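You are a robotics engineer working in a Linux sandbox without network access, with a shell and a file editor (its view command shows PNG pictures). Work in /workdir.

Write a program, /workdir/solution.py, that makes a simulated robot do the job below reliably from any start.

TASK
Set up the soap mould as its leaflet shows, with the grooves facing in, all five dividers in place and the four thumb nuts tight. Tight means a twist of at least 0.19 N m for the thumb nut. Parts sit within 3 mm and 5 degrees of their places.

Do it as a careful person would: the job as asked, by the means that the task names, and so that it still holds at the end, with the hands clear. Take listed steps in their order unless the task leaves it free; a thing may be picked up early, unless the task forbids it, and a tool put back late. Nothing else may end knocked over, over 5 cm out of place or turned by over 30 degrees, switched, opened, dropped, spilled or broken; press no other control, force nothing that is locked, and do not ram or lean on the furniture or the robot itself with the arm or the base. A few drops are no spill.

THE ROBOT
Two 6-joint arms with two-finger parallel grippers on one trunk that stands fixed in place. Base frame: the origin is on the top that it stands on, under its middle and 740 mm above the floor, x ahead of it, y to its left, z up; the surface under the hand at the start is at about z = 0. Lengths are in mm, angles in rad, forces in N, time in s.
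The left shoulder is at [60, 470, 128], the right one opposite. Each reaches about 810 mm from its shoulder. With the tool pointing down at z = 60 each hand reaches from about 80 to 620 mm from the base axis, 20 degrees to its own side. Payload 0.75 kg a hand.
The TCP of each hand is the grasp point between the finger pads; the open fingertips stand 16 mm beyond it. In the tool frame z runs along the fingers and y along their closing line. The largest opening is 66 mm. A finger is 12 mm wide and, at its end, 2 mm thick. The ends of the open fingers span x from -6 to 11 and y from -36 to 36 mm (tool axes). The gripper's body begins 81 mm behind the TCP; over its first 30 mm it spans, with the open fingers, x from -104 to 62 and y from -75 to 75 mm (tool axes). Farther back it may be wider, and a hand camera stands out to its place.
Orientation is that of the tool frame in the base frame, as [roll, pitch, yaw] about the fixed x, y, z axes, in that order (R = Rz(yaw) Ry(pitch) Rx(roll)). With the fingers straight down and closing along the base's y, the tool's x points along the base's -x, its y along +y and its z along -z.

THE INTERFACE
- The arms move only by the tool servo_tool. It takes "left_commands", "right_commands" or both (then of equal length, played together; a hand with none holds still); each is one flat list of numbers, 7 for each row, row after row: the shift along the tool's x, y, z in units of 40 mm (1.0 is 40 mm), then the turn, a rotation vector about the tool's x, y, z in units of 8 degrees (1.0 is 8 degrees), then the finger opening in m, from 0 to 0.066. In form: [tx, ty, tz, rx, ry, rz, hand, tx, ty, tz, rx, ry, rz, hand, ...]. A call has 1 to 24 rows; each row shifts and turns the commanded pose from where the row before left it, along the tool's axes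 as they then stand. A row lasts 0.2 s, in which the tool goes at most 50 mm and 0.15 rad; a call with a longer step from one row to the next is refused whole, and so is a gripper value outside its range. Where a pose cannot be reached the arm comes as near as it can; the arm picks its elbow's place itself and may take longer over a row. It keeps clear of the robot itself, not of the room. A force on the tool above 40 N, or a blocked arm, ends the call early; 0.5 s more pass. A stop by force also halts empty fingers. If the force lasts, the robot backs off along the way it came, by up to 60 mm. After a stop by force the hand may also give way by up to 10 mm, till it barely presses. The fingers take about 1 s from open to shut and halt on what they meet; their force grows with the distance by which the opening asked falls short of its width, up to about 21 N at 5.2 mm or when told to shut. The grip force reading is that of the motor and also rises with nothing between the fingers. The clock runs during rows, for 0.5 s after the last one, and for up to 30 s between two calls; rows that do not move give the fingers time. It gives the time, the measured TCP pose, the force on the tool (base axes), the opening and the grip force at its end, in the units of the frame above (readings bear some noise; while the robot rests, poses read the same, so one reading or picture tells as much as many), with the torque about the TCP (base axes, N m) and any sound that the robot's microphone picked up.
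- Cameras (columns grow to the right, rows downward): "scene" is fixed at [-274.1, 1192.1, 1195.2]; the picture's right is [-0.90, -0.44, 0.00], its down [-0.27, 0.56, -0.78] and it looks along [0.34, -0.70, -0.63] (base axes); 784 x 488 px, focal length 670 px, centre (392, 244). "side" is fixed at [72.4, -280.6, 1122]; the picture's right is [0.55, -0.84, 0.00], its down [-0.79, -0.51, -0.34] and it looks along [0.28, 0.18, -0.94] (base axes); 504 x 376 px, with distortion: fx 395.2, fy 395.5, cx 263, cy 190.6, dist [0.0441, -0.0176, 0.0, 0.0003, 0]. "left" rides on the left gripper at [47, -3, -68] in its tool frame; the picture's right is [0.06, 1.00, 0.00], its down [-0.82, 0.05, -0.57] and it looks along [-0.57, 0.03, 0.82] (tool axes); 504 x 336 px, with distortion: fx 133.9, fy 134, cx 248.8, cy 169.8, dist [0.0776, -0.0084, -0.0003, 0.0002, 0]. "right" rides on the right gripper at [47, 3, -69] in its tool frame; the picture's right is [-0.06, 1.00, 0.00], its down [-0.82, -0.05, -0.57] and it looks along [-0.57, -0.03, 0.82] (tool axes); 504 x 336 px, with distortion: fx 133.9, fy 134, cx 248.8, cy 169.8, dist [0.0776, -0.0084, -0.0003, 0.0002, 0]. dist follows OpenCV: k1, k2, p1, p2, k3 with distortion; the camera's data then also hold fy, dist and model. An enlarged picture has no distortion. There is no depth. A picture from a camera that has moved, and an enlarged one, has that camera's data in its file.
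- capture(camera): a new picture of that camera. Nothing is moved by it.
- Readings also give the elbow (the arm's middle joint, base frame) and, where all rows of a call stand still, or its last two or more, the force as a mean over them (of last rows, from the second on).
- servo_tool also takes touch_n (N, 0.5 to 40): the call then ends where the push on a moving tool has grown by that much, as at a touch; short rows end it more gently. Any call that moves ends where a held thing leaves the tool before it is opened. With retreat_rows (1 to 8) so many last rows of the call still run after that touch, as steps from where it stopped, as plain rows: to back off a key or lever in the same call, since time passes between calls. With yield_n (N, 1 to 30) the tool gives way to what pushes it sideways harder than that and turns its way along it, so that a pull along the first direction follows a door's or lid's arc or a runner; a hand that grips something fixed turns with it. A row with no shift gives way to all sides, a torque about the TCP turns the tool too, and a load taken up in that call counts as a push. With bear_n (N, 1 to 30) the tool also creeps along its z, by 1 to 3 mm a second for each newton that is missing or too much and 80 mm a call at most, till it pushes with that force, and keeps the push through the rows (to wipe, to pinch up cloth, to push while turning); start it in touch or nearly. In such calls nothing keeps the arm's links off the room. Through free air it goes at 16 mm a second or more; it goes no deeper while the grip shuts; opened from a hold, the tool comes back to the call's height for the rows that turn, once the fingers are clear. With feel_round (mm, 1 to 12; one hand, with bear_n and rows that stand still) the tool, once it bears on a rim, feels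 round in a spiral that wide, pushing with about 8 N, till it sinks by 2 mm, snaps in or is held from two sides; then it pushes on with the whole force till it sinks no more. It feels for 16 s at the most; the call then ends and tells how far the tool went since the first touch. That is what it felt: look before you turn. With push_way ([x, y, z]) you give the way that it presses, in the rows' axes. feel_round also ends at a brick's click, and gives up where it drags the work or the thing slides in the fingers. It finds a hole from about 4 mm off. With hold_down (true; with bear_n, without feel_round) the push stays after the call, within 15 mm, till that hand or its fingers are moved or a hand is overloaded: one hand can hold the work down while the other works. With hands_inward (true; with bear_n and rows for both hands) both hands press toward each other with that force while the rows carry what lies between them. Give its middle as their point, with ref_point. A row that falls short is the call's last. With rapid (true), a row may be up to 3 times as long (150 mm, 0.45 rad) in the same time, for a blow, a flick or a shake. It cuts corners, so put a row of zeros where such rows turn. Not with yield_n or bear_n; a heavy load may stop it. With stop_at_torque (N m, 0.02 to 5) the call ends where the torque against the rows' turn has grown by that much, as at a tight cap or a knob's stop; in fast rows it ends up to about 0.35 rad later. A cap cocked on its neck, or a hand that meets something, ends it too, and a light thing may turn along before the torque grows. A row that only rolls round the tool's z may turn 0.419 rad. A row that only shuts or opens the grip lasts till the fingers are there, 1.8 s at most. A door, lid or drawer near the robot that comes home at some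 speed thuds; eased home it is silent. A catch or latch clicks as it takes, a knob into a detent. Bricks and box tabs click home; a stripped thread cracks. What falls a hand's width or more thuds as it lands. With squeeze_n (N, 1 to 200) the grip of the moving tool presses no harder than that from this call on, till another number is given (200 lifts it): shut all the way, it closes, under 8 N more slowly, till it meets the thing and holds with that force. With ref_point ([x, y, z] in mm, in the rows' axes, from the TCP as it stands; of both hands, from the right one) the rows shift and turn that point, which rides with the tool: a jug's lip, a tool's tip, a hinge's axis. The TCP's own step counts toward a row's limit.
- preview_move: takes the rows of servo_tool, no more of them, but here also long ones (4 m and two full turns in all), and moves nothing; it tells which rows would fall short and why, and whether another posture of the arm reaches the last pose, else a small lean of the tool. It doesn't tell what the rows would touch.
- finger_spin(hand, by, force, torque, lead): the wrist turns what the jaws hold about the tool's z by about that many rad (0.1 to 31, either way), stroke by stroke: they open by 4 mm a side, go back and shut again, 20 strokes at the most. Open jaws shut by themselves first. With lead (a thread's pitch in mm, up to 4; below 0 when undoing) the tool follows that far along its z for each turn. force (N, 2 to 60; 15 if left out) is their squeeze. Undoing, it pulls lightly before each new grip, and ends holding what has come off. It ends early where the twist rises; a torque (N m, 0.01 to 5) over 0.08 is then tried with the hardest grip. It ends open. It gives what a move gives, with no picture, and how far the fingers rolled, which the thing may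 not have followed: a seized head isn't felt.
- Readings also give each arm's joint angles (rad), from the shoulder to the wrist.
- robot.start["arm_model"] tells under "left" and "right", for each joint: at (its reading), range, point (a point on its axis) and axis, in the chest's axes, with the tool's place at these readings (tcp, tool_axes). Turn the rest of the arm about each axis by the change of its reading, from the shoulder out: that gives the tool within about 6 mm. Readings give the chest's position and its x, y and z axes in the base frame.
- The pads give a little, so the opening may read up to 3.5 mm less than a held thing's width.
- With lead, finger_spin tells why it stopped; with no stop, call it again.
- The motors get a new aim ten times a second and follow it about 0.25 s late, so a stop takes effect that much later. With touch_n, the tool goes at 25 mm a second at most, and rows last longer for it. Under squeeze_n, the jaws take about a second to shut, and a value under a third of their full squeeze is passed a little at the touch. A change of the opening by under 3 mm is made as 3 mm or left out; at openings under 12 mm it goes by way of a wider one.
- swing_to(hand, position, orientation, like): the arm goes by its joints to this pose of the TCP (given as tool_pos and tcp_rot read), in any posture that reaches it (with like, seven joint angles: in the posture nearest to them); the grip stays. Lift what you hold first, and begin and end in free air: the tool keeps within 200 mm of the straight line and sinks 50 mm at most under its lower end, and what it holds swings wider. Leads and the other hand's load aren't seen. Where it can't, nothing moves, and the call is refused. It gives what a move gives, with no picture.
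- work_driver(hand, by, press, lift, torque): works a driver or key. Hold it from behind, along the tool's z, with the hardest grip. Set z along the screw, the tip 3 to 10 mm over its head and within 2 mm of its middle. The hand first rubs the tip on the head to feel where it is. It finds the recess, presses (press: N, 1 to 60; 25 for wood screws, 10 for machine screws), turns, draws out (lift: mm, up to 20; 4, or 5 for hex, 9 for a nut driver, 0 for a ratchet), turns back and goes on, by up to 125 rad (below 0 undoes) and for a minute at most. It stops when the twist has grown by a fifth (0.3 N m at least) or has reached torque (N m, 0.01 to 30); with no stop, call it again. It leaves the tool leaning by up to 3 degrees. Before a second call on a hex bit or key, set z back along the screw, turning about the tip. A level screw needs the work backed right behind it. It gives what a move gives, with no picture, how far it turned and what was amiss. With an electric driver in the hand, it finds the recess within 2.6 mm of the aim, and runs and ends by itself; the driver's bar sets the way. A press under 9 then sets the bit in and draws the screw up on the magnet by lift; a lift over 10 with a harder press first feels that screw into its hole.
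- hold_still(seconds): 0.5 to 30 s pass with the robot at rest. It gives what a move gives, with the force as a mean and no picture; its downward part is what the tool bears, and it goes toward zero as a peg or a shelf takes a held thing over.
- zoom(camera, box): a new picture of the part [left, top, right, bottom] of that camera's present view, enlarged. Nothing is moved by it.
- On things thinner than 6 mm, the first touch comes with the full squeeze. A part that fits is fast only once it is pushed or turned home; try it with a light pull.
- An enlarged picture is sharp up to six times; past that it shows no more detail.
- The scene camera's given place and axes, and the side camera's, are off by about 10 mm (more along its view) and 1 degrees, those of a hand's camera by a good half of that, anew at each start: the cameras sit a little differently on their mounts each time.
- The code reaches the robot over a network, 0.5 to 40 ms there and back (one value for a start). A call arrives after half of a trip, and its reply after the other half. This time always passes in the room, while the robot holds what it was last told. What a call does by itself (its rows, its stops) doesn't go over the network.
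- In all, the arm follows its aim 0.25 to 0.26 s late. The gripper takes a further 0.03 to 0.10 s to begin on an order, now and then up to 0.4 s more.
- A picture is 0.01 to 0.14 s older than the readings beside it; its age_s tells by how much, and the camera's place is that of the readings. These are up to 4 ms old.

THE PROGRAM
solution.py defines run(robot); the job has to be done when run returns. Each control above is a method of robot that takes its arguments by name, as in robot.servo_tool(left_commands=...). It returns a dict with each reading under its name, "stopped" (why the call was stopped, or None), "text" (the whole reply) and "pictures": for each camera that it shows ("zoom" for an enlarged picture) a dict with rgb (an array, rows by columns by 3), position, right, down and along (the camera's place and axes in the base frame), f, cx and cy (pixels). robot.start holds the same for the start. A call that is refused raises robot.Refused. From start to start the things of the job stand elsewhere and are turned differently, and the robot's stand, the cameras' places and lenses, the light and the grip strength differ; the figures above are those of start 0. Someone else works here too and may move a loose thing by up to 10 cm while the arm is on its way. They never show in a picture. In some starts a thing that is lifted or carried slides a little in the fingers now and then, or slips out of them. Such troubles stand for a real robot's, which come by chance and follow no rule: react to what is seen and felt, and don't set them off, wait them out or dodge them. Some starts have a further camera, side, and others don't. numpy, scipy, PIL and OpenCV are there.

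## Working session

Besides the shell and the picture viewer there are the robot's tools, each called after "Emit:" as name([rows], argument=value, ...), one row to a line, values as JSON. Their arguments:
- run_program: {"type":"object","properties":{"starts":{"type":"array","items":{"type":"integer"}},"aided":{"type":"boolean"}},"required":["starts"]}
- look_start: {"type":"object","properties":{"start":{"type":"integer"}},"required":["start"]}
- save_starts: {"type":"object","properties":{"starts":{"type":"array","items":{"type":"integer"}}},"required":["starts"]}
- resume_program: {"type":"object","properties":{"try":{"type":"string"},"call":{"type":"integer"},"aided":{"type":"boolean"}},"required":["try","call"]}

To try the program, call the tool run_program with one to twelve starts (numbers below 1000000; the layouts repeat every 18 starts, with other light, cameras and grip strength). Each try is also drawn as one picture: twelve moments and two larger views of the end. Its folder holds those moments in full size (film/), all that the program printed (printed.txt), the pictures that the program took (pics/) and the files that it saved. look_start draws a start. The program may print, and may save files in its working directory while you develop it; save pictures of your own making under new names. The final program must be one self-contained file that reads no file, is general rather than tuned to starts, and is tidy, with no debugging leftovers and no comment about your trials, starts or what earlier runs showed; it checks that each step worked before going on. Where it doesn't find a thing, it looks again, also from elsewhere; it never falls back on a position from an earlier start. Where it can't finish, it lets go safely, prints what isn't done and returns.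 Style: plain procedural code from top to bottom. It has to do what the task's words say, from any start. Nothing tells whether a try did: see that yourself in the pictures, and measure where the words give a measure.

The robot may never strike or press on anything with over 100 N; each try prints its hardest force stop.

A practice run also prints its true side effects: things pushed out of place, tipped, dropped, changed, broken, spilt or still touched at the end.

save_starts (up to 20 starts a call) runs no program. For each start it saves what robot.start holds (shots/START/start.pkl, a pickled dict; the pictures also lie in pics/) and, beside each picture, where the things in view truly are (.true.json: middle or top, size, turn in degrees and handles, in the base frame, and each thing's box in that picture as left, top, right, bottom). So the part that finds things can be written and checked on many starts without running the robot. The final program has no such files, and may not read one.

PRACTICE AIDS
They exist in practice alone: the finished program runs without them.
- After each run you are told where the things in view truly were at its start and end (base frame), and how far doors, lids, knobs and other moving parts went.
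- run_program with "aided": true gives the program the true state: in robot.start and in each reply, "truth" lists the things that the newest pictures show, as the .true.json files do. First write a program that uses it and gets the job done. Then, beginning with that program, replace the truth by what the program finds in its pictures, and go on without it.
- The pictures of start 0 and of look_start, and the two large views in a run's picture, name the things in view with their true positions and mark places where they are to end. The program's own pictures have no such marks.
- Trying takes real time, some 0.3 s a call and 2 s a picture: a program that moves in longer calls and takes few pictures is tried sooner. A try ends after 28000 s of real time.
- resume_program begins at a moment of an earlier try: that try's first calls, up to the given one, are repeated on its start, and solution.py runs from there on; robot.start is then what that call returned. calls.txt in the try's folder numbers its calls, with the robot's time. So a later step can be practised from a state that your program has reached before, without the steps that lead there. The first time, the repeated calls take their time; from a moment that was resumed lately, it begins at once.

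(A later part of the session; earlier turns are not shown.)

```bash
cd /workdir && cat src/a_geom.py src/b_shapes.py src/c_fit.py
```

```text
"""Sets up the soap mould: walls, dividers, lid, clamp bars and thumb nuts, in the leaflet's order.

The parts are found by fitting their shapes to the pictures, and the same fits calibrate cameras
and arms. All poses are 4 x 4 matrices in mm and rad; the origin is on the table under the
middle of the base plate as it is first found, with y along its long side.
"""
from itertools import product
from types import SimpleNamespace as Record

import cv2
import numpy as np
from scipy.spatial.transform import Rotation

# ---------------------------------------------------------------- poses

X, Y, Z = np.eye(3)
DEG = np.pi / 180
DOWN = np.diag([-1.0, 1, -1])


def norm(v):
    return np.sqrt(np.square(v).sum(-1))


def unit(v):
    return np.asarray(v, float) / (norm(v)[..., None] + 1e-12)


def ramp(value, zero, one):
    return np.clip((value - zero) / (one - zero), 0, 1)


def turn(rv):
    return cv2.Rodrigues(np.asarray(rv, float).reshape(3, 1))[0]


def rotvec(R):
    return Rotation.from_matrix(R).as_rotvec()


def swing(a, b):
    """The rotation vector that takes direction a to direction b."""
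    return unit(np.cross(a, b + (1e-7, 2e-7, 3e-7))) * np.arccos(np.clip(a @ b, -1, 1))


def pose(p=(0, 0, 0), R=np.eye(3)):
    T = np.eye(4)
    T[:3, :3], T[:3, 3] = R, p
    return T


def level(x, y, z, yaw=0):
    return pose((x, y, z), turn(yaw * DEG * Z))


def inv(T):
    return pose(-T[:3, :3].T @ T[:3, 3], T[:3, :3].T)


def apply(T, points):
    return np.asarray(points, float) @ T[:3, :3].T + T[:3, 3]


def shifted(T, d):
    return pose(T[:3, 3] + d, T[:3, :3])


def turned(T, rv, about):
    """T turned by the rotation vector rv about a point."""
    R = turn(rv)
    return pose(about + R @ (T[:3, 3] - about), R @ T[:3, :3])


def from_vec(v):
    return pose(v[:3], turn(v[3:]))


def to_vec(T):
    return np.r_[T[:3, 3], rotvec(T[:3, :3])]


def between(A, B, share):
    step = rotvec(A[:3, :3].T @ B[:3, :3])
    return pose(A[:3, 3] + share * (B[:3, 3] - A[:3, 3]), A[:3, :3] @ turn(share * step))


def gap(A, B):
    """Distance and angle between two poses."""
    return norm(A[:3, 3] - B[:3, 3]), norm(rotvec(A[:3, :3].T @ B[:3, :3]))


def tilt(T):
    return np.arccos(np.clip(T[2, 2], -1, 1))


# ---------------------------------------------------------------- the kit
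# A shape has edge points (place, tangent, the normals of the two faces), round shafts whose
# outline depends on the view, and boxes that stand for its bulk. A part's origin is its
# middle, with x along it and any grooves on its +y side.

MAT_TOP, PLATE_TOP, LID_TOP, ROD_TOP = 10, 26, 76, 102.6
ROD_X, ROD_Y = 75, 114
LONG_GROOVES, SHORT_GROOVES = (-54, 0, 54), (-23, 23)


def new_shape(colour, rough=0.15):
    return Record(colour=colour, rough=rough, edges=np.zeros((0, 4, 3)), shafts=[], boxes=[])


def add_line(shape, a, b, n1, n2):
    a, b = np.array(a, float), np.array(b, float)
    length = norm(b - a)
    trim = min(0.8, length / 4) / length
    t = np.linspace(trim, 1 - trim, int(2 * length) + 1)[:, None]
    rows = np.broadcast_arrays(a + t * (b - a), unit(b - a), unit(n1), unit(n2))
    shape.edges = np.concatenate([shape.edges, np.stack(rows, 1)])


def add_ring(shape, centre, radius, face, outward=1, undercut=0):
    t = np.linspace(0, 2 * np.pi, int(radius * 4 * np.pi), endpoint=False)[:, None]
    out = np.cos(t) * X + np.sin(t) * Y
    rows = np.broadcast_arrays(np.array(centre) + radius * out, np.cross(Z, out), face * Z,
                               unit(outward * out - undercut * face * Z))
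    shape.edges = np.concatenate([shape.edges, np.stack(rows, 1)])


def add_shaft(shape, x, y, radius, z0, z1, rings=(1, -1)):
    shape.shafts.append((x, y, radius, z0, z1))
    for face in rings:
        add_ring(shape, (x, y, z1 if face > 0 else z0), radius, face)
    for a, b in ((0.92, 0.37), (0.37, 0.92), (0.7, 0.7)):
        shape.boxes.append([(x - a * radius, y - b * radius, z0), (x + a * radius, y + b * radius, z1)])


def add_slab(shape, corners, half, gaps=()):
    """A board with these anticlockwise x-z corners; the level edges of its +y face have gaps."""
    points = np.array([(x, 0, z) for x, z in corners], float)
    ends = np.roll(points, -1, 0)
    normals = np.cross(Y, unit(ends - points))
    for a, b, n, before in zip(points, ends, normals, np.roll(normals, 1, 0)):
        add_line(shape, a - half * Y, a + half * Y, n, before)
        add_line(shape, a - half * Y, b - half * Y, n, -Y)
        cuts = [a[0], b[0]]
        if abs(n[2]) > 0.9:
            cuts = sorted(cuts + [x for g in gaps for x in g if min(cuts) < x < max(cuts)])
        for x0, x1 in zip(cuts[::2], cuts[1::2]):
            add_line(shape, (x0, half, a[2]), (x1, half, b[2]), n, Y)


def block_shape(colour, x, y, z0, z1):
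    shape = new_shape(colour)
    add_slab(shape, [(-x, z0), (x, z0), (x, z1), (-x, z1)], y)
    shape.boxes.append([(-x, -y, z0), (x, y, z1)])
    return shape


def wall_shapes(half, top, ears_up, grooves):
    shape, body, lap = new_shape("wood"), half - 16.5, 20.1 - top
    if ears_up:
        right, ear = [(body, -top), (body, lap), (half, lap), (half, top)], (lap, top)
    else:
        right, ear = [(half, -top), (half, lap), (body, lap), (body, top)], (-top, lap)
    add_slab(shape, right + [(-x, z) for x, z in right[::-1]], 8, [(g - 4.5, g + 4.5) for g in grooves])
    shape.boxes += [[(-body, -8, -top), (body, 8, top)], [(-half, -8, ear[0]), (half, 8, ear[1])]]
    for side in (-1, 1):
        add_ring(shape, (side * (half - 8), 0, ear[1]), 3.8, 1, -1)
        add_ring(shape, (side * (half - 8), 0, ear[0]), 3.8, -1, -1)
        for g in grooves:
            add_line(shape, (g + side * 4.5, 8, top), (g + side * 4.5, 2, top), Z, -side * X)
            add_line(shape, (g + side * 2.6, 8, -top), (g + side * 2.6, 8, top - 6), Y, -side * X)
    for g in grooves:
        add_line(shape, (g - 4.5, 2, top), (g + 4.5, 2, top), Z, Y)
    return [shape]


def divider_shapes(colour, half, slots, slots_up):
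    shape, side = new_shape(colour), [(4.6, 16), (2.6, 11), (2.6, -0.8)]
    corners = [(-half, -16), (half, -16), (half, 16)]
    for s in slots[::-1]:
        corners += [(s + x, z) for x, z in side] + [(s - x, z) for x, z in side[::-1]]
    corners.append((-half, 16))
    add_slab(shape, corners if slots_up else [(-x, -z) for x, z in corners], 2)
    shape.boxes.append([(-half, -2, -16), (half, 2, 16)])
    return [shape]


def bar_shapes():
    shape = block_shape("brown", 122, 8, -6, 6)
    for side in (-1, 1):
        for face in (-1, 1):
            add_ring(shape, (side * ROD_Y, 0, 6 * face), 3.8, face, -1)
    return [shape]


def lid_shapes():
    board, knob = block_shape("wood", 105, 83, -15.3, -5.6), new_shape("brown")
    board.boxes.append([(-100, -62, -21.5), (100, 62, -15.3)])
    add_shaft(knob, 0, 0, 11.7, -5.6, 13.5, rings=(-1,))
    add_shaft(knob, 0, 0, 14.3, 13.5, 21.5)
    return [board, knob]


def nut_shapes():
    shape = new_shape("black", rough=0.3)
    add_shaft(shape, 0, 0, 12.7, -2.9, 7.8, rings=(-1,))
    add_shaft(shape, 0, 0, 7.35, -8, -3.8, rings=(-1,))
    add_ring(shape, (0, 0, 8.2), 12, 1)
    for z, radius in ((8.2, 3.25), (-8, 4.25), (-3.8, 7.55)):
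        add_ring(shape, (0, 0, z), radius, np.sign(z), undercut=3)
    return [shape]


def mat_shapes():
    shape = block_shape("grey", 180, 440, MAT_TOP - 0.2, MAT_TOP)
    shape.boxes.append([(-180, -440, 0), (180, 440, MAT_TOP)])
    return [shape]


def base_shapes():
    rods = new_shape("steel")
    for x in (-ROD_X, ROD_X):
        for y in (-ROD_Y, ROD_Y):
            add_shaft(rods, x, y, 2.95, PLATE_TOP, ROD_TOP - 2, rings=(-1,))
            add_ring(rods, (x, y, ROD_TOP), 2, 1)
    return [block_shape("white", 94.8, 133.8, 14.2, PLATE_TOP), rods]


SHAPES = {"long wall": wall_shapes(122, 20, False, LONG_GROOVES),
          "short wall": wall_shapes(83, 25, True, SHORT_GROOVES),
          "long divider": divider_shapes("blue", 111, LONG_GROOVES, True),
          "short divider": divider_shapes("yellow", 72, SHORT_GROOVES, False),
          "lid": lid_shapes(), "bar": bar_shapes(), "nut": nut_shapes(), "base": base_shapes(),
          "mat": mat_shapes(), "leaflet": [block_shape("white", 210, 1, -148, 148)]}
BOXES = {kind: np.array([box for shape in shapes for box in shape.boxes], float) for kind, shapes in SHAPES.items()}
HALF = {kind: boxes[:, 1].max(0) for kind, boxes in BOXES.items()}

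# The leaflet's steps, with the places on the base where the parts of each kind end.
JOB = {"long wall": [level(ROD_X, 0, 46.7, 90), level(-ROD_X, 0, 46.7, -90)],
       "short wall": [level(0, ROD_Y, 51.7, 180), level(0, -ROD_Y, 51.7, 0)],
       "long divider": [level(x, 0, 42.7, 90) for x in SHORT_GROOVES],
       "short divider": [level(0, y, 42.7) for y in LONG_GROOVES],
       "lid": [level(0, 0, 82.3, 90)],
       "bar": [level(x, 0, 82.8, 90) for x in (ROD_X, -ROD_X)],
       "nut": [level(x, y, 96.9) for x in (ROD_X, -ROD_X) for y in (ROD_Y, -ROD_Y)]}
# The heights above its place at which a part can catch on a rod's tip or an edge.
LEDGES = {"long wall": [76], "short wall": [56, 40, 20], "long divider": [50], "short divider": [40, 31, 15],
          "lid": [10], "bar": [26], "nut": [14]}
THREAD = 6      # how high above its place a nut rests before it is turned

# ---------------------------------------------------------------- fitting shapes to pictures
# Cameras and things hang on frames; a frame has a pose in its parent and a belief about it.

def new_frame(T, parent=None):
    return Record(T=T.copy(), parent=parent, mean=T.copy(), cov=np.eye(6))


def believe(frame, T, mm, degrees):
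    """Expect the frame at T, give or take so much along and about its parent's axes."""
    axes = np.kron(np.eye(2), T[:3, :3])
    sigma = np.r_[np.broadcast_to(mm, 3), np.broadcast_to(degrees, 3) * DEG]
    frame.T, frame.mean, frame.cov = T.copy(), T.copy(), axes.T @ np.diag(sigma ** 2) @ axes
    return frame


def chain(frame):
    return [frame] + chain(frame.parent) if frame else []


def world(frame):
    return world(frame.parent) @ frame.T if frame else np.eye(4)


def new_thing(kind, T):
    return Record(kind=kind, shapes=SHAPES[kind], frame=new_frame(T), place=None, examined=False, shown=0, match=0)


def new_view(picture, frame, white, balls):
    """A picture with its camera's frame, and the balls (in that frame) that stand for the robot."""
    rgb = cv2.GaussianBlur((picture["rgb"] / white).astype(np.float32), (0, 0), 0.7)
    return Record(frame=frame, rgb=rgb, grain=float(np.median(norm(rgb[::4, 2::4] - rgb[::4, :-2:4]))) / 2,
                  f=picture["f"], centre=np.array([picture["cx"], picture["cy"]]) - 0.5,
                  size=np.array(rgb.shape[1::-1]), balls=balls[norm(balls[:, :3]) > balls[:, 3] + 3])


def looks_like(rgb, colour):
    """How much each pixel looks like that material, from 0 to 1."""
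    red, green, blue = np.moveaxis(np.log(rgb + 6), -1, 0)
    warm, deep, light = red - green, green - blue, (rgb[..., 0] + rgb[..., 1] + rgb[..., 2]) / 3
    hue, tint = warm / np.maximum(deep, 0.05), abs(warm + deep)
    if colour == "blue":
        return ramp(-warm - deep, 0.3, 0.55)
    if colour == "yellow":
        return ramp(deep, 0.45, 0.8) * ramp(hue, 0.48, 0.33)
    if colour == "wood":
        return ramp(deep, 0.15, 0.27) * ramp(hue, 0.2, 0.32) * ramp(hue, 0.95, 0.72) * ramp(light, 8, 25)
    if colour == "brown":
        return ramp(warm, 0.08, 0.18) * ramp(hue, 0.6, 0.85)
    if colour == "black":
        return ramp(light, 90, 45) * ramp(tint, 0.9, 0.5)
    return ramp(tint, 0.45, 0.25) * {"grey": ramp(light, 25, 45), "white": ramp(light, 50, 110), "steel": 0.8}[colour]


def project(view, points):
    local = apply(inv(world(view.frame)), points)
    return local[..., :2] / np.maximum(local[..., 2:], 1e-3) * view.f + view.centre


def sample(image, uv):
    uv = uv.astype(np.float32)
    return cv2.remap(image, uv[..., 0], uv[..., 1], cv2.INTER_LINEAR)


def hidden(view, points, things):
    """Which points the robot or the things hide from the view."""
    C = world(view.frame)
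    local = apply(inv(C), points)
    depth = unit(local) @ view.balls[:, :3].T
    inside = (view.balls[:, :3] ** 2).sum(1) - depth ** 2 < view.balls[:, 3] ** 2
    out = (inside & (depth > 0) & (depth < norm(local)[:, None])).any(1)
    for thing in things:
        back = inv(world(thing.frame))
        start = apply(back, C[:3, 3])
        ray = (apply(back, points) - start + 1e-9).T[:, None]
        low, high = (BOXES[thing.kind] + [[0.3], [-0.3]] - start).transpose(1, 2, 0)[..., None]
        near, far = np.minimum(low / ray, high / ray).max(0), np.maximum(low / ray, high / ray).min(0)
        out |= ((near < far) & (near < 1) & (far > 0)).any(0)
    return out


def outline(shape, eye):
    """All edge points of a shape for an eye in its own frame."""
    edges = [shape.edges]
    for x, y, radius, z0, z1 in shape.shafts:
        towards = (eye - (x, y, 0)) * (1, 1, 0)
        sine = min(radius / norm(towards), 0.99)
        z = np.arange(z0 + 0.8, z1 - 0.5, 0.5)[:, None]
        for side in (-1, 1):
            out = sine * unit(towards) + side * np.sqrt(1 - sine ** 2) * np.cross(Z, unit(towards))
            rows = (x, y, 0) + radius * out + z * Z, Z, out + unit(towards) / 4, out - unit(towards) / 4
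            edges.append(np.stack(np.broadcast_arrays(*rows), 1))
    return np.concatenate(edges)


def seen_edges(view, thing, shape, blockers):
    """The edge points of one of a thing's shapes that the view should show, 5 pixels apart."""
    T = world(thing.frame)
    eye = apply(inv(T), world(view.frame)[:3, 3])
    edges = outline(shape, eye)
    facing = np.einsum("nkj,nj->nk", edges[:, 2:], unit(eye - edges[:, 0]))
    points = apply(T, edges[:, 0])
    uv = project(view, points)
    along = project(view, points + 0.5 * edges[:, 1] @ T[:3, :3].T) - uv
    keep = np.flatnonzero((facing.max(1) > 0.03) & (uv > 3).all(1) & (uv < view.size - 4).all(1))
    keep = keep[np.diff(np.cumsum(norm(along[keep])) // 5, prepend=-1) > 0]
    keep = keep[~hidden(view, points[keep], blockers)]
    points, uv = points[keep], uv[keep]
    normal = unit(along[keep])[:, ::-1] * (1, -1)
    outward = project(view, points + 0.1 * edges[keep, 2:].sum(1) @ T[:3, :3].T) - uv
    normal *= np.where((normal * outward).sum(1) < 0, -1, 1)[:, None]
    return Record(points=points, uv=uv, normal=normal, rim=facing[keep].min(1) < 0.03, colour=shape.colour)


def edge_slopes(view, thing, seen, free):
    """How far each edge point moves along its normal as the free frames move."""
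    C = world(view.frame)
    local = apply(inv(C), seen.points)
    pull = np.c_[seen.normal, -(seen.normal * local[:, :2]).sum(1) / local[:, 2]] * view.f / local[:, 2:]
    pull = pull @ C[:3, :3].T
    columns = []
    for frame in free:
        sign = any(f is frame for f in chain(thing.frame)) - any(f is frame for f in chain(view.frame))
        W = world(frame)
        columns += [sign * pull @ W[:3, :3], sign * np.cross(seen.points - W[:3, 3], pull) @ W[:3, :3]]
    return np.hstack(columns)


def edge_candidates(view, seen, reach):
    """For each edge point the best picture edges along its normal: offsets and merits."""
    widest = int(reach.max()) + 3
    steps = np.arange(-widest, widest + 1)
    uv = seen.uv[:, None] + steps[:, None] * seen.normal[:, None]
    side = 1.5 * seen.normal[:, None, ::-1] * (1, -1)
    left, middle, right = (sample(view.rgb, uv + k * side) for k in (-1, 0, 1))
    strip = (left + middle + right) / 3
    slope = np.gradient(strip, axis=1)
    across, along = norm(slope), norm(right - left) / 3
    merit = np.clip(across - 1.5 * along - view.grain, 0, None) / (across + 0.008 * strip.sum(-1) + 0.6)
    own = looks_like(strip, seen.colour)
    inner, outer = np.roll(own, 2, 1), np.roll(own, -2, 1)
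    merit *= np.where(seen.rim[:, None], (0.1 + 0.9 * inner) * (1 - 0.5 * outer), 0.1 + 0.6 * np.minimum(inner, outer))
    if seen.colour in ("white", "black"):
        brighter_outside = slope.sum(-1) > 0
        merit *= np.where(seen.rim[:, None] & (brighter_outside == (seen.colour == "white")), 0.2, 1)
    before, after = np.roll(across, 1, 1), np.roll(across, -1, 1)
    merit *= (across > before) & (across >= after) & (abs(steps) <= reach[:, None])
    offset = steps + 0.5 * (after - before) / np.maximum(2 * across - before - after, 1e-9)
    best = np.argsort(-merit * np.exp(-(steps / reach[:, None]) ** 2), 1)[:, :5]
    return np.clip(np.take_along_axis(offset, best, 1), -widest, widest), np.take_along_axis(merit, best, 1)


def solve_edges(slopes, offsets, merits, blur, weight, info, away, starts, widths):
    """Robust linear fit from several starts; returns the best step, its information and its support."""
    steps, rows = starts, slopes * np.sqrt(weight)[:, None]
    outer = (rows[:, :, None] * rows[:, None]).reshape(len(rows), -1)
    for width in widths:
        sigma = np.hypot(blur, width)
        miss = offsets - (steps @ slopes.T)[..., None]
        like = merits * np.exp(-0.5 * (miss / sigma[:, None]) ** 2)
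        share = like / (like.sum(-1, keepdims=True) + 0.15) / sigma[:, None] ** 2
        H = (share.sum(-1) @ outer).reshape(-1, *info.shape) + info
        pull = ((share * miss).sum(-1) * weight) @ slopes - (steps + away) @ info
        steps = steps + np.linalg.solve(H, pull[..., None])[..., 0]
    miss = offsets - (steps @ slopes.T)[..., None]
    support = (merits * np.exp(-0.5 * (miss / (1.5 * blur[:, None])) ** 2)).max(-1)
    score = 3 * support @ weight - 0.5 * (((steps + away) @ info) * (steps + away)).sum(1)
    best = np.argmax(score)
    return steps[best], H[best], support[best]


def fit(views, things, free, blockers, tries=24, rounds=3):
    """Move the free frames till the things' edges lie on those in the views.

    Leaves each free frame's uncertainty in .spread, and on each thing how many edge
    points were in view (.shown) and how well the pictures bore them out (.match).
    """
    info = np.zeros((6 * len(free),) * 2)
    for k, frame in enumerate(free):
        info[6 * k:6 * k + 6, 6 * k:6 * k + 6] = np.linalg.inv(frame.cov)
    cov = prior = np.linalg.inv(info)
    rng = np.random.default_rng(0)
    for n in range(rounds):
        found = []
        for view in views:
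            for k, thing, shape in [(k, thing, shape) for k, thing in enumerate(things) for shape in thing.shapes]:
                seen = seen_edges(view, thing, shape, blockers)
                if len(seen.uv) >= 3:
                    slopes = edge_slopes(view, thing, seen, free)
                    sigma = np.sqrt(((slopes @ (cov + prior / 30 ** n)) * slopes).sum(1))
                    offsets, merits = edge_candidates(view, seen, np.clip(2.5 * sigma + 3, 3, 60))
                    blur = np.hypot(0.6, shape.rough * view.f / norm(seen.points - world(view.frame)[:3, 3]))
                    weight = np.full(len(blur), 0.4 / np.sqrt(1 + len(blur) / 80))
                    found.append((slopes, offsets, merits, blur, weight, np.minimum(sigma, 25), np.full(len(blur), k)))
        if not found:
            support = owner = np.zeros(0)
            break
        slopes, offsets, merits, blur, weight, sigma, owner = map(np.concatenate, zip(*found))
        away = np.concatenate([to_vec(inv(frame.mean) @ frame.T) for frame in free])
        starts = rng.standard_normal((tries if n == 0 else 1, len(info))) @ np.linalg.cholesky(prior).T
        starts[0] = 0
        widths = [sigma * s for s in (0.6, 0.5, 0.4, 0.3, 0.2, 0.15, 0.1, 0.05, 0.02, 0, 0)]
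        step, H, support = solve_edges(slopes, offsets, merits, blur, weight, info, away, starts, widths)
        cov = np.linalg.inv(H)
        for k, frame in enumerate(free):
            frame.T = frame.T @ from_vec(step[6 * k:6 * k + 6])
    for k, frame in enumerate(free):
        frame.spread = cov[6 * k:6 * k + 6, 6 * k:6 * k + 6]
    for k, thing in enumerate(things):
        thing.shown = int((owner == k).sum())
        thing.match = float(support[owner == k].sum() / max(thing.shown, 1))
```

```bash
cd /workdir && cat src/d_arm.py src/e_look.py
```

```text
# ---------------------------------------------------------------- the arms

UPPER_ARM, FOREARM, HAND = np.array([60.0, 0, 300]), 300, 200
JOINT_LOW, JOINT_HIGH = np.array([(-2.0, -1.5, 0.3, -2.4, 0.2, -2.93), (2.0, 1.2, 2.9, 2.4, 2.15, 2.93)])
SPAN = 603                                        # farthest that the wrist is taken from the shoulder
SAG = np.array([0, 20, 11, 0, 0, 0]) / 1000       # how far the joints hang below their command
PLAY = np.array([4, 12, 4.5, 2.5, 1, 5]) / 1000   # how far friction makes them trail it
PAD = np.array([3.0, 0, 13])                      # where the fingers touch, in the tool frame
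# An arm's errors: the pose of its stand, the zeros of its joints, the give of two of them, and a
# small remainder at the tool that holds only near the present pose.
ARM_SPREAD = np.r_[[10] * 3, [0.012] * 3, [0.05] * 6, [0.008] * 2, [0.7] * 3, [0.0025] * 3]

cell = Record(robot=None, reading=None, arms=[], cameras=[], things=[], base=None, mat=None, surveys=0, failed=[])


def forward(q):
    upper = turn(q[0] * Z) @ turn(q[1] * Y)
    fore = upper @ turn(q[2] * Y)
    R = fore @ turn(q[3] * Z) @ turn(q[4] * Y) @ turn(q[5] * Z)
    return pose(upper @ UPPER_ARM + FOREARM * fore[:, 2] + HAND * R[:, 2], R)


def wrist_of(T):
    return T[..., :3, 3] - HAND * T[..., :3, 2]


def inverse(T):
    """Joint angles for one tool pose or an array of them, given from the shoulder."""
    wrist, upper, crook = wrist_of(T), norm(UPPER_ARM), np.arctan2(UPPER_ARM[0], UPPER_ARM[2])
    x, y, z = np.moveaxis(wrist, -1, 0)
    bend = np.arccos(np.clip((norm(wrist) ** 2 - upper ** 2 - FOREARM ** 2) / (2 * upper * FOREARM), -1, 1))
    lift = np.arctan2(np.hypot(x, y), z) - np.arctan2(FOREARM * np.sin(bend), upper + FOREARM * np.cos(bend))
    heading = np.arctan2(y, x)
    fore = Rotation.from_euler("ZY", np.stack([heading, lift + bend], -1).reshape(-1, 2)).as_matrix()
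    W = fore.transpose(0, 2, 1).reshape(T[..., :3, :3].shape) @ T[..., :3, :3]
    return np.stack([heading, lift - crook, bend + crook, np.arctan2(W[..., 1, 2], W[..., 0, 2]),
                     np.arccos(np.clip(W[..., 2, 2], -1, 1)), np.arctan2(W[..., 2, 1], -W[..., 2, 0])], -1)


def joint_errors(q, error):
    give = np.zeros_like(q)
    give[..., 1], give[..., 2] = np.sin(q[..., 1]) * error[12], np.sin(q[..., 1] + q[..., 2]) * error[13]
    return error[6:12] + give


def tool_at(arm, q, error):
    """Where the tool truly is at these joint readings."""
    return arm.root @ from_vec(error[:6]) @ forward(q + joint_errors(q, error)) @ from_vec(error[14:])


def joints_for(arm, T):
    """The joint readings at which the tool truly is at T."""
    q = inverse(inv(arm.root @ from_vec(arm.error[:6])) @ T @ inv(from_vec(arm.error[14:])))
    return q - joint_errors(q, arm.error)


def shoulder_of(arm):
    return apply(arm.root, arm.error[:3])


def read_pose(reading, name):
    return pose(reading[name + "_tool_pos"], Rotation.from_euler("xyz", reading[name + "_tcp_rot"]).as_matrix())


def camera_pose(picture):
    axes = np.array([picture["right"], picture["down"], picture["along"]]).T
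    return pose(picture["position"], Rotation.from_matrix(axes).as_matrix())


def new_arm(start, name):
    shoulder = np.add(start["arm_model"][name]["point"][1], start["chest position"])
    tool, picture = read_pose(start, name), start["pictures"][name]
    q = inverse(shifted(tool, -shoulder))
    arm = Record(name=name, shoulder=shoulder, root=pose(shoulder), q=q, sent=forward(q - SAG), way=np.zeros(6),
                 error=np.zeros(20), cov=np.diag(ARM_SPREAD ** 2), frame=new_frame(tool), opening=66, width=66,
                 load=None, parked=False)
    arm.camera = new_camera(name, picture, new_frame(inv(tool) @ camera_pose(picture), arm.frame))
    return arm


def new_camera(name, picture, frame):
    return Record(name=name, frame=frame, lens=picture, white=np.ones(3))


def note_reading(reading):
    cell.reading = reading
    for arm in cell.arms:
        q = inverse(shifted(read_pose(reading, arm.name), -arm.shoulder))
        moved = abs(q - arm.q).sum()
        if moved > 0.001:
            fade = np.r_[np.ones(14), np.full(6, 0.9 * np.exp(-moved / 0.5))]
            arm.error = arm.error * fade
            arm.cov = arm.cov * np.outer(fade, fade) + np.diag((1 - fade ** 2) * ARM_SPREAD ** 2)
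        arm.q, arm.width = q, reading[arm.name + "_width"]
        arm.frame.T = tool_at(arm, q, arm.error)


def expect_tool(arm):
    """Set the belief about the tool's frame from the calibration; returns how its errors act on it."""
    T = arm.frame.T = arm.frame.mean = tool_at(arm, arm.q, arm.error)
    slopes = np.array([to_vec(inv(T) @ tool_at(arm, arm.q, arm.error + d)) for d in 1e-5 * np.eye(20)]).T / 1e-5
    arm.frame.cov = slopes @ arm.cov @ slopes.T
    return slopes


def learn(arm, slopes):
    """Take a fit of the tool's frame into the calibration."""
    frame = arm.frame
    gain = arm.cov @ slopes.T @ np.linalg.inv(frame.cov)
    step = gain @ to_vec(inv(frame.mean) @ frame.T)
    arm.error = arm.error + step
    arm.cov = arm.cov - gain @ (frame.cov - frame.spread) @ gain.T + np.diag((0.06 * step) ** 2)
    arm.error[14:] += to_vec(inv(tool_at(arm, arm.q, arm.error)) @ frame.T)


# ---------------------------------------------------------------- keeping clear
# The robot is a set of balls (x, y, z, radius); the things are their boxes.

def finger_balls():
    balls = []
    for back in (1, 3, 5.5, 8.5, 12, 16, 21, 27, 34, 42, 51, 61, 72):
        wide = min(back, 62)
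        radius, low, high = 1 + 0.18 * wide, -1.8 - 0.42 * wide, 8.5 + 0.3 * wide
        for x in np.linspace(low + radius, high - radius, 4):
            balls.append((x, 0.08 * wide + radius, 16 - back, radius))
    return np.array(balls)


FINGER = finger_balls()
BODY = np.array([(50, 0, -80, 16), (-82, 0, -106, 26), (-50, 0, -130, 25), (0, 0, -150, 42), (0, 0, -200, 40)]
                + [(x, y, -103, 22) for x in (-10, 10) for y in (-56, -28, 0, 28, 56)], float)


def moved_balls(T, balls):
    return np.c_[apply(T, balls[:, :3]), balls[:, 3]]


def hand_balls(opening):
    finger = FINGER + (0, opening / 2, 0, 0)
    return np.vstack([finger, finger * (1, -1, 1, 1), BODY])


def link_balls(arm, T):
    q = inverse(inv(arm.root) @ T)
    elbow = apply(arm.root, turn(q[0] * Z) @ turn(q[1] * Y) @ UPPER_ARM)
    shoulder = shoulder_of(arm)
    points = np.vstack([np.linspace(wrist_of(T), elbow, 8), np.linspace(elbow, shoulder, 8), [shoulder - 70 * Z]])
    return np.c_[points, [32] * 15 + [55, 90]]


def robot_balls(arms):
    return np.vstack([balls for arm in arms for balls in
                      (moved_balls(arm.frame.T, hand_balls(arm.width)), link_balls(arm, arm.frame.T))])


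def body_balls(kind):
    """Points along the edges of a part's boxes."""
    points = []
    for low, high in BOXES[kind]:
        ticks = [np.linspace(a, b, int((b - a) / 12) + 2) for a, b in zip(low, high)]
        grid = np.stack(np.meshgrid(*ticks), -1).reshape(-1, 3)
        points += list(grid[(np.isclose(grid, low) | np.isclose(grid, high)).sum(1) >= 2])
    return np.c_[points, np.zeros(len(points))]


BULK = {kind: body_balls(kind) for kind in JOB}


def clearance(balls, things):
    """The least gap between the balls and the things or the table."""
    least = (balls[:, 2] - balls[:, 3]).min()
    for thing in things:
        local = apply(inv(world(thing.frame)), balls[:, :3])[:, None]
        beyond = np.maximum(BOXES[thing.kind][:, 0] - local, local - BOXES[thing.kind][:, 1])
        distance = norm(np.maximum(beyond, 0)) + np.minimum(beyond.max(-1), 0)
        least = min(least, (distance.min(1) - balls[:, 3]).min())
    return least


def ball_gap(a, b):
    return (norm(a[:, None, :3] - b[:, :3]) - a[:, None, 3] - b[:, 3]).min()


def other_arm(arm):
    return cell.arms[arm is cell.arms[0]]


def nearest_arm(point):
    return min(cell.arms, key=lambda arm: norm(shoulder_of(arm) - point))


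def others(thing):
    return [other for other in cell.things if other is not thing]


def room_at(arm, T):
    """The clearance that the hand, its load and the forearm would have at T."""
    balls = np.vstack([moved_balls(T, hand_balls(arm.width if arm.load else arm.opening)), link_balls(arm, T)[:6]])
    if arm.load:
        balls = np.vstack([balls, moved_balls(T @ arm.load.frame.T, BULK[arm.load.kind])])
    return min(clearance(balls, others(arm.load)), ball_gap(balls, robot_balls([other_arm(arm)])))


# ---------------------------------------------------------------- moving

def send(arm, commands, **options):
    """Play rows through these commanded poses; tells whether they all ran."""
    rows = []
    for T in commands:
        whole, start = to_vec(inv(arm.sent) @ T), arm.sent
        count = int(max(norm(whole[:3]) / 45, norm(whole[3:]) / (0.14 if norm(whole[:5]) > 1e-8 else 0.41))) + 1
        for k in range(count):
            next_pose = between(start, T, (k + 1) / count)
            step, arm.sent = to_vec(inv(arm.sent) @ next_pose), next_pose
            rows.append([*step[:3] / 40, *step[3:] / (8 * DEG), arm.opening / 1000])
    arm.parked = False
    for k in range(0, len(rows), 24):
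        flat = [round(float(value), 6) for row in rows[k:k + 24] for value in row]
        note_reading(cell.robot.servo_tool(**{arm.name + "_commands": flat}, **options))
        if cell.reading["stopped"]:
            print("   STOPPED", cell.reading["stopped"], cell.reading[arm.name + "_wrist_force"], arm.frame.T[:3, 3])  #D
            arm.sent, arm.way = forward(arm.q - SAG), np.zeros(6)
            return False
    return True


def resync(arm, trust=(0.8, 0.8, 0.7, 0.6, 0.6, 0.7)):
    """Infer the commanded pose from the readings of an arm that came to rest in free air."""
    inferred = arm.q + arm.way * PLAY - SAG
    doubt = np.clip((inverse(arm.sent) - inferred) * (1 - np.array(trust)), -0.002, 0.002)
    arm.sent = forward(inferred + doubt)


def drive(arm, path, **options):
    """Take the tool along true poses, leading each joint by its friction."""
    commands, last = [], arm.q
    for q in np.clip(joints_for(arm, np.array(path)), JOINT_LOW - 0.06, JOINT_HIGH + 0.06):
        moving = abs(q - last) > 0.0008
        arm.way, last = np.where(moving, np.sign(q - last), arm.way), np.where(moving, q, last)
        commands.append(forward(q + arm.way * PLAY - SAG))
    return send(arm, commands + commands[-1:], **options)


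def in_reach(arm, T):
    """T, drawn in toward the shoulder as far as is needed to reach it."""
    wrist = wrist_of(T) - shoulder_of(arm)
    excess = norm(wrist[:2]) - np.sqrt(max(SPAN ** 2 - wrist[2] ** 2, 0))
    return shifted(T, -max(excess, 0) * unit(wrist * (1, 1, 0)))


def straight(A, B, step):
    """Poses on the straight line from A to B."""
    distance, angle = gap(A, B)
    count = int(max(distance / step, angle / 0.11)) + 1
    return [between(A, B, (k + 1) / count) for k in range(count)]


def follow(arm, path):
    """Go along a path through free air; tells whether the tool got to its end."""
    path = [in_reach(arm, T) for T in path]
    done = drive(arm, path)
    if done:
        resync(arm)
    distance, angle = gap(arm.frame.T, path[-1])
    print("      move" if len(path) < 14 else "      travel", (arm.frame.T[:3, 3] - path[-1][:3, 3]).round(1), round(angle / DEG, 2), "MISSED" * (not (distance < 20 and angle < 0.15)))  #D
    return done and distance < 20 and angle < 0.15


def move(arm, T, step=12):
    return follow(arm, straight(arm.frame.T, T, step))


def right_wrist(arm):
    """Bring a wrist that has turned over back to its usual posture, well above everything."""
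    if cell.reading[arm.name + "_joint angles"][5] < 0:
        print("   FLIPPED")  #D
        rise(arm, max(220 - arm.frame.T[2, 3], 10))
        T, q = shifted(forward(arm.q), arm.shoulder), arm.q
        note_reading(cell.robot.swing_to(
            hand=arm.name, position=T[:3, 3].tolist(),
            orientation=Rotation.from_matrix(T[:3, :3]).as_euler("xyz").tolist(),
            like=[float(angle) for angle in (-q[0], q[1], 0, q[2], -q[3], q[4], -q[5])]))
        arm.sent, arm.way = forward(arm.q - SAG), np.zeros(6)


def travel(arm, T):
    """Go up, across by the joints as low as the things allow, and down to T."""
    right_wrist(arm)
    A = arm.frame.T
    for height in max(A[2, 3], T[2, 3]) + np.arange(0, 200, 10):
        up, over = (in_reach(arm, shifted(P, (height - P[2, 3]) * Z)) for P in (A, T))
        ends = joints_for(arm, np.array([up, over]))
        count = int(max(gap(up, over)[0] / 24, abs(ends[1] - ends[0]).max() / 0.11)) + 2
        across = [tool_at(arm, q, arm.error) for q in np.linspace(*ends, count)]
        if all(room_at(arm, P) > 16 for P in across):
            break
    return follow(arm, straight(A, up, 16) + across[1:] + straight(over, T, 12))


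def rise(arm, height):
    return move(arm, shifted(arm.frame.T, height * Z), 6)


def nudge(arm, T):
    """Bring the fingers sideways onto T by the wrist alone, whose joints have little friction."""
    off = np.clip(apply(inv(arm.frame.T), T[:3, 3]), -5, 5)
    send(arm, [arm.sent @ turned(np.eye(4), np.cross(Z, off) / HAND, -HAND * Z)] * 2)


def roll(arm, by, step, **options):
    """Turn the hand about its own axis, by so much in each row."""
    angles = np.linspace(0, by, int(abs(by) / step) + 2)[1:]
    return send(arm, [arm.sent @ pose(R=turn(angle * Z)) for angle in [*angles, by]], **options)


def set_opening(arm, opening):
    if opening != arm.opening:
        arm.opening = opening
        send(arm, [arm.sent] * 3)


def park(arm):
    if not arm.parked:
        arm.parked = travel(arm, arm.root @ pose((210, -30 * np.sign(arm.shoulder[1]), 80), DOWN))

# ---------------------------------------------------------------- looking

def snap(camera, centre=None, times=1):
    """A view from the camera, enlarged about a point of the cell."""
    lens, back = camera.lens, inv(world(camera.frame))
    size = np.array(lens["rgb"].shape[1::-1])
    middle, half = size / 2, size / 2 / times
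    if centre is not None:
        local = apply(back, centre)
        flat = local[:2] / max(local[2], 1)
        bulge = np.polyval([*lens.get("dist", (0, 0))[1::-1], 1], min(flat @ flat, 4))
        middle = np.clip((lens["cx"], lens["cy"]) + lens["f"] * flat * bulge, half, size - half)
    reply = cell.robot.zoom(camera=camera.name, box=[*map(float, middle - half), *map(float, middle + half)])
    balls = moved_balls(back, robot_balls(cell.arms)) * (1, 1, 1, 1 if camera.frame.parent else 1.45)
    return new_view(reply["pictures"]["zoom"], camera.frame, camera.white, balls)


def snap_across(camera, centre, width):
    """A view that shows about so many mm around a point."""
    span = camera.lens["rgb"].shape[0] / camera.lens["f"] * norm(centre - world(camera.frame)[:3, 3])
    return snap(camera, centre, np.clip(span / width, 1, 6))


def pinned(views):
    """These views, no longer riding on the hand that took them."""
    frame = new_frame(world(views[0].frame))
    for view in views:
        view.frame = frame
    return views


def landmarks():
    """The base and the parts that are in place on it."""
    return [cell.base] + [thing for thing in cell.things if thing.place and thing.kind != "nut"]


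def borne_out(things):
    """The share of these things' edges that the last fit found."""
    return sum(thing.match * thing.shown for thing in things) / max(sum(thing.shown for thing in things), 60)


def expect_base(mm):
    """The base is loose on the mat, and may have slid by about so much."""
    return believe(cell.base.frame, cell.base.frame.T, (mm, mm, 0.01), (0.002, 0.002, 0.3 * mm))


def expect_cameras():
    """The frames of the fixed cameras, with the little play that their calibration leaves."""
    return [believe(camera.frame, camera.frame.mean, 1, 0.07) for camera in cell.cameras]


def balance_white(camera, views):
    """Take the base plate's colour in these views for the camera's white."""
    plate, colours = np.array([(x, y, PLATE_TOP) for x in range(-80, 81, 10) for y in range(-120, 121, 10)], float), []
    for view in views:
        uv = project(view, plate)
        clear = ((uv > 1) & (uv < view.size - 2)).all(1) & ~hidden(view, plate, [])
        colours += list(sample(view.rgb, uv[None])[0, clear])
    if len(colours) > 40:
        white = np.median(colours, 0) * camera.white
        camera.white = white / white.mean()


def adopt(camera, views):
    """Keep the pose that was fitted to a fixed camera; tells whether its views of the base bear that pose out."""
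    views = [view for view in views if view.frame is camera.frame]
    fit(views, [cell.base], [believe(camera.frame, camera.frame.T, 0.1, 0.01)], cell.things, 1, 1)
    balance_white(camera, views)
    print("camera", camera.name, round(cell.base.match, 2), cell.base.shown, camera.white)  #D
    return borne_out([cell.base]) > 0.2


def locate_hand(arm, views, marks, tries=8):
    """Fit the hand's pose to the fixed things in its views, and learn from that."""
    slopes = expect_tool(arm)
    fit(views, marks, [arm.frame], cell.things, tries)
    good = borne_out(marks) > 0.2
    show("hand", arm, views, marks)  #D
    if good:
        learn(arm, slopes)
    else:
        arm.frame.T = arm.frame.mean
    return good


def finger_thing(arm, side):
    shape, tip = new_shape("black"), arm.width / 2
    add_line(shape, (8.5, side * (tip + 1.2), 15.4), (14.4, side * (tip + 15), -15), X, (-0.3, side, 0.6))
    add_line(shape, (-1.6, side * (tip - 0.1), 15.4), (-20.2, side * (tip + 5.1), -35), (0.4, -side, 0), -X)
    add_line(shape, (6.5, side * (tip - 0.1), 15.4), (-1.6, side * (tip - 0.1), 15.4), (0, -side, -0.2), Z)
    return Record(shapes=[shape], frame=arm.frame)


def locate_camera_on_hand(arm):
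    """Find how the camera sits on the hand, from the fingers' edges at two openings."""
    mount = believe(arm.camera.frame, arm.camera.frame.T, 5, 0.6)
    for opening in (66, 26, 66):
        set_opening(arm, opening)
        view, fingers = snap(arm.camera, arm.frame.T[:3, 3], 2), [finger_thing(arm, side) for side in (-1, 1)]
        view.balls = view.balls[:0]
        fit([view], fingers, [mount], [], 40)
        print("mount", arm.name, to_vec(inv(mount.mean) @ mount.T) / np.r_[1, 1, 1, DEG, DEG, DEG], [round(f.match, 2) for f in fingers])  #D
        if min(finger.match for finger in fingers) > 0.25:
            mount.mean, mount.cov = mount.T, 2 * mount.spread
        mount.T = mount.mean


def hand_pose(x, y, z, facing, lean=0):
    """Fingers down, the camera looking toward `facing` and the fingers tipped that way by `lean` (degrees)."""
    return pose((x, y, z), turn(facing * DEG * Z) @ DOWN @ turn(-lean * DEG * Y))


def calibrate(arm):
    """Look at the base from several sides, to learn where the hand truly is."""
    side, base = np.sign(arm.shoulder[1]), landmarks()
    viewpoints = [(-20, 110, 190, -90, 0), (-60, 50, 170, 0, 10), (70, 110, 170, -160, 0),
                  (0, 20, 180, -100, -25), (110, 120, 160, -80, 20)]
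    for k, (x, y, z, facing, lean) in enumerate(viewpoints):
        travel(arm, hand_pose(x, side * y, z, side * facing, lean))
        if k == 0:
            locate_camera_on_hand(arm)
        view = snap(arm.camera)
        if locate_hand(arm, [view], base, 60 if k < 2 else 16) and k == 0:
            balance_white(arm.camera, [view])


def survey(arm):
    """Views from above of the mould and the arm's half of the mat, from other places each time."""
    side, views = np.sign(arm.shoulder[1]), []
    out, along, facing = [(0, 0, 0), (40, 30, 25), (-60, -30, -25), (20, 80, 60), (-30, -70, -60)][cell.surveys % 5]
    set_opening(arm, 66)
    for x, y, z in ((-20, 40, 260), (140, 150, 210), (150, 350, 210), (-20, 350, 210), (-20, 190, 210)):
        travel(arm, hand_pose(x + out, side * (y + along), z, side * facing))
        corners = apply(world(arm.camera.frame), [(-80, -60, 100), (80, -60, 100)])
        taken = [snap(arm.camera)] + [snap(arm.camera, corner, 2) for corner in corners]
        locate_hand(arm, taken[:1], landmarks() + [cell.mat])
        views += pinned(taken)
    park(arm)
    return views


def overview():
    """Views of the whole mat from the fixed cameras."""
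    return [snap_across(camera, np.array([70, y, 20.0]), 520) for camera in cell.cameras for y in (-330, 0, 330)]
```

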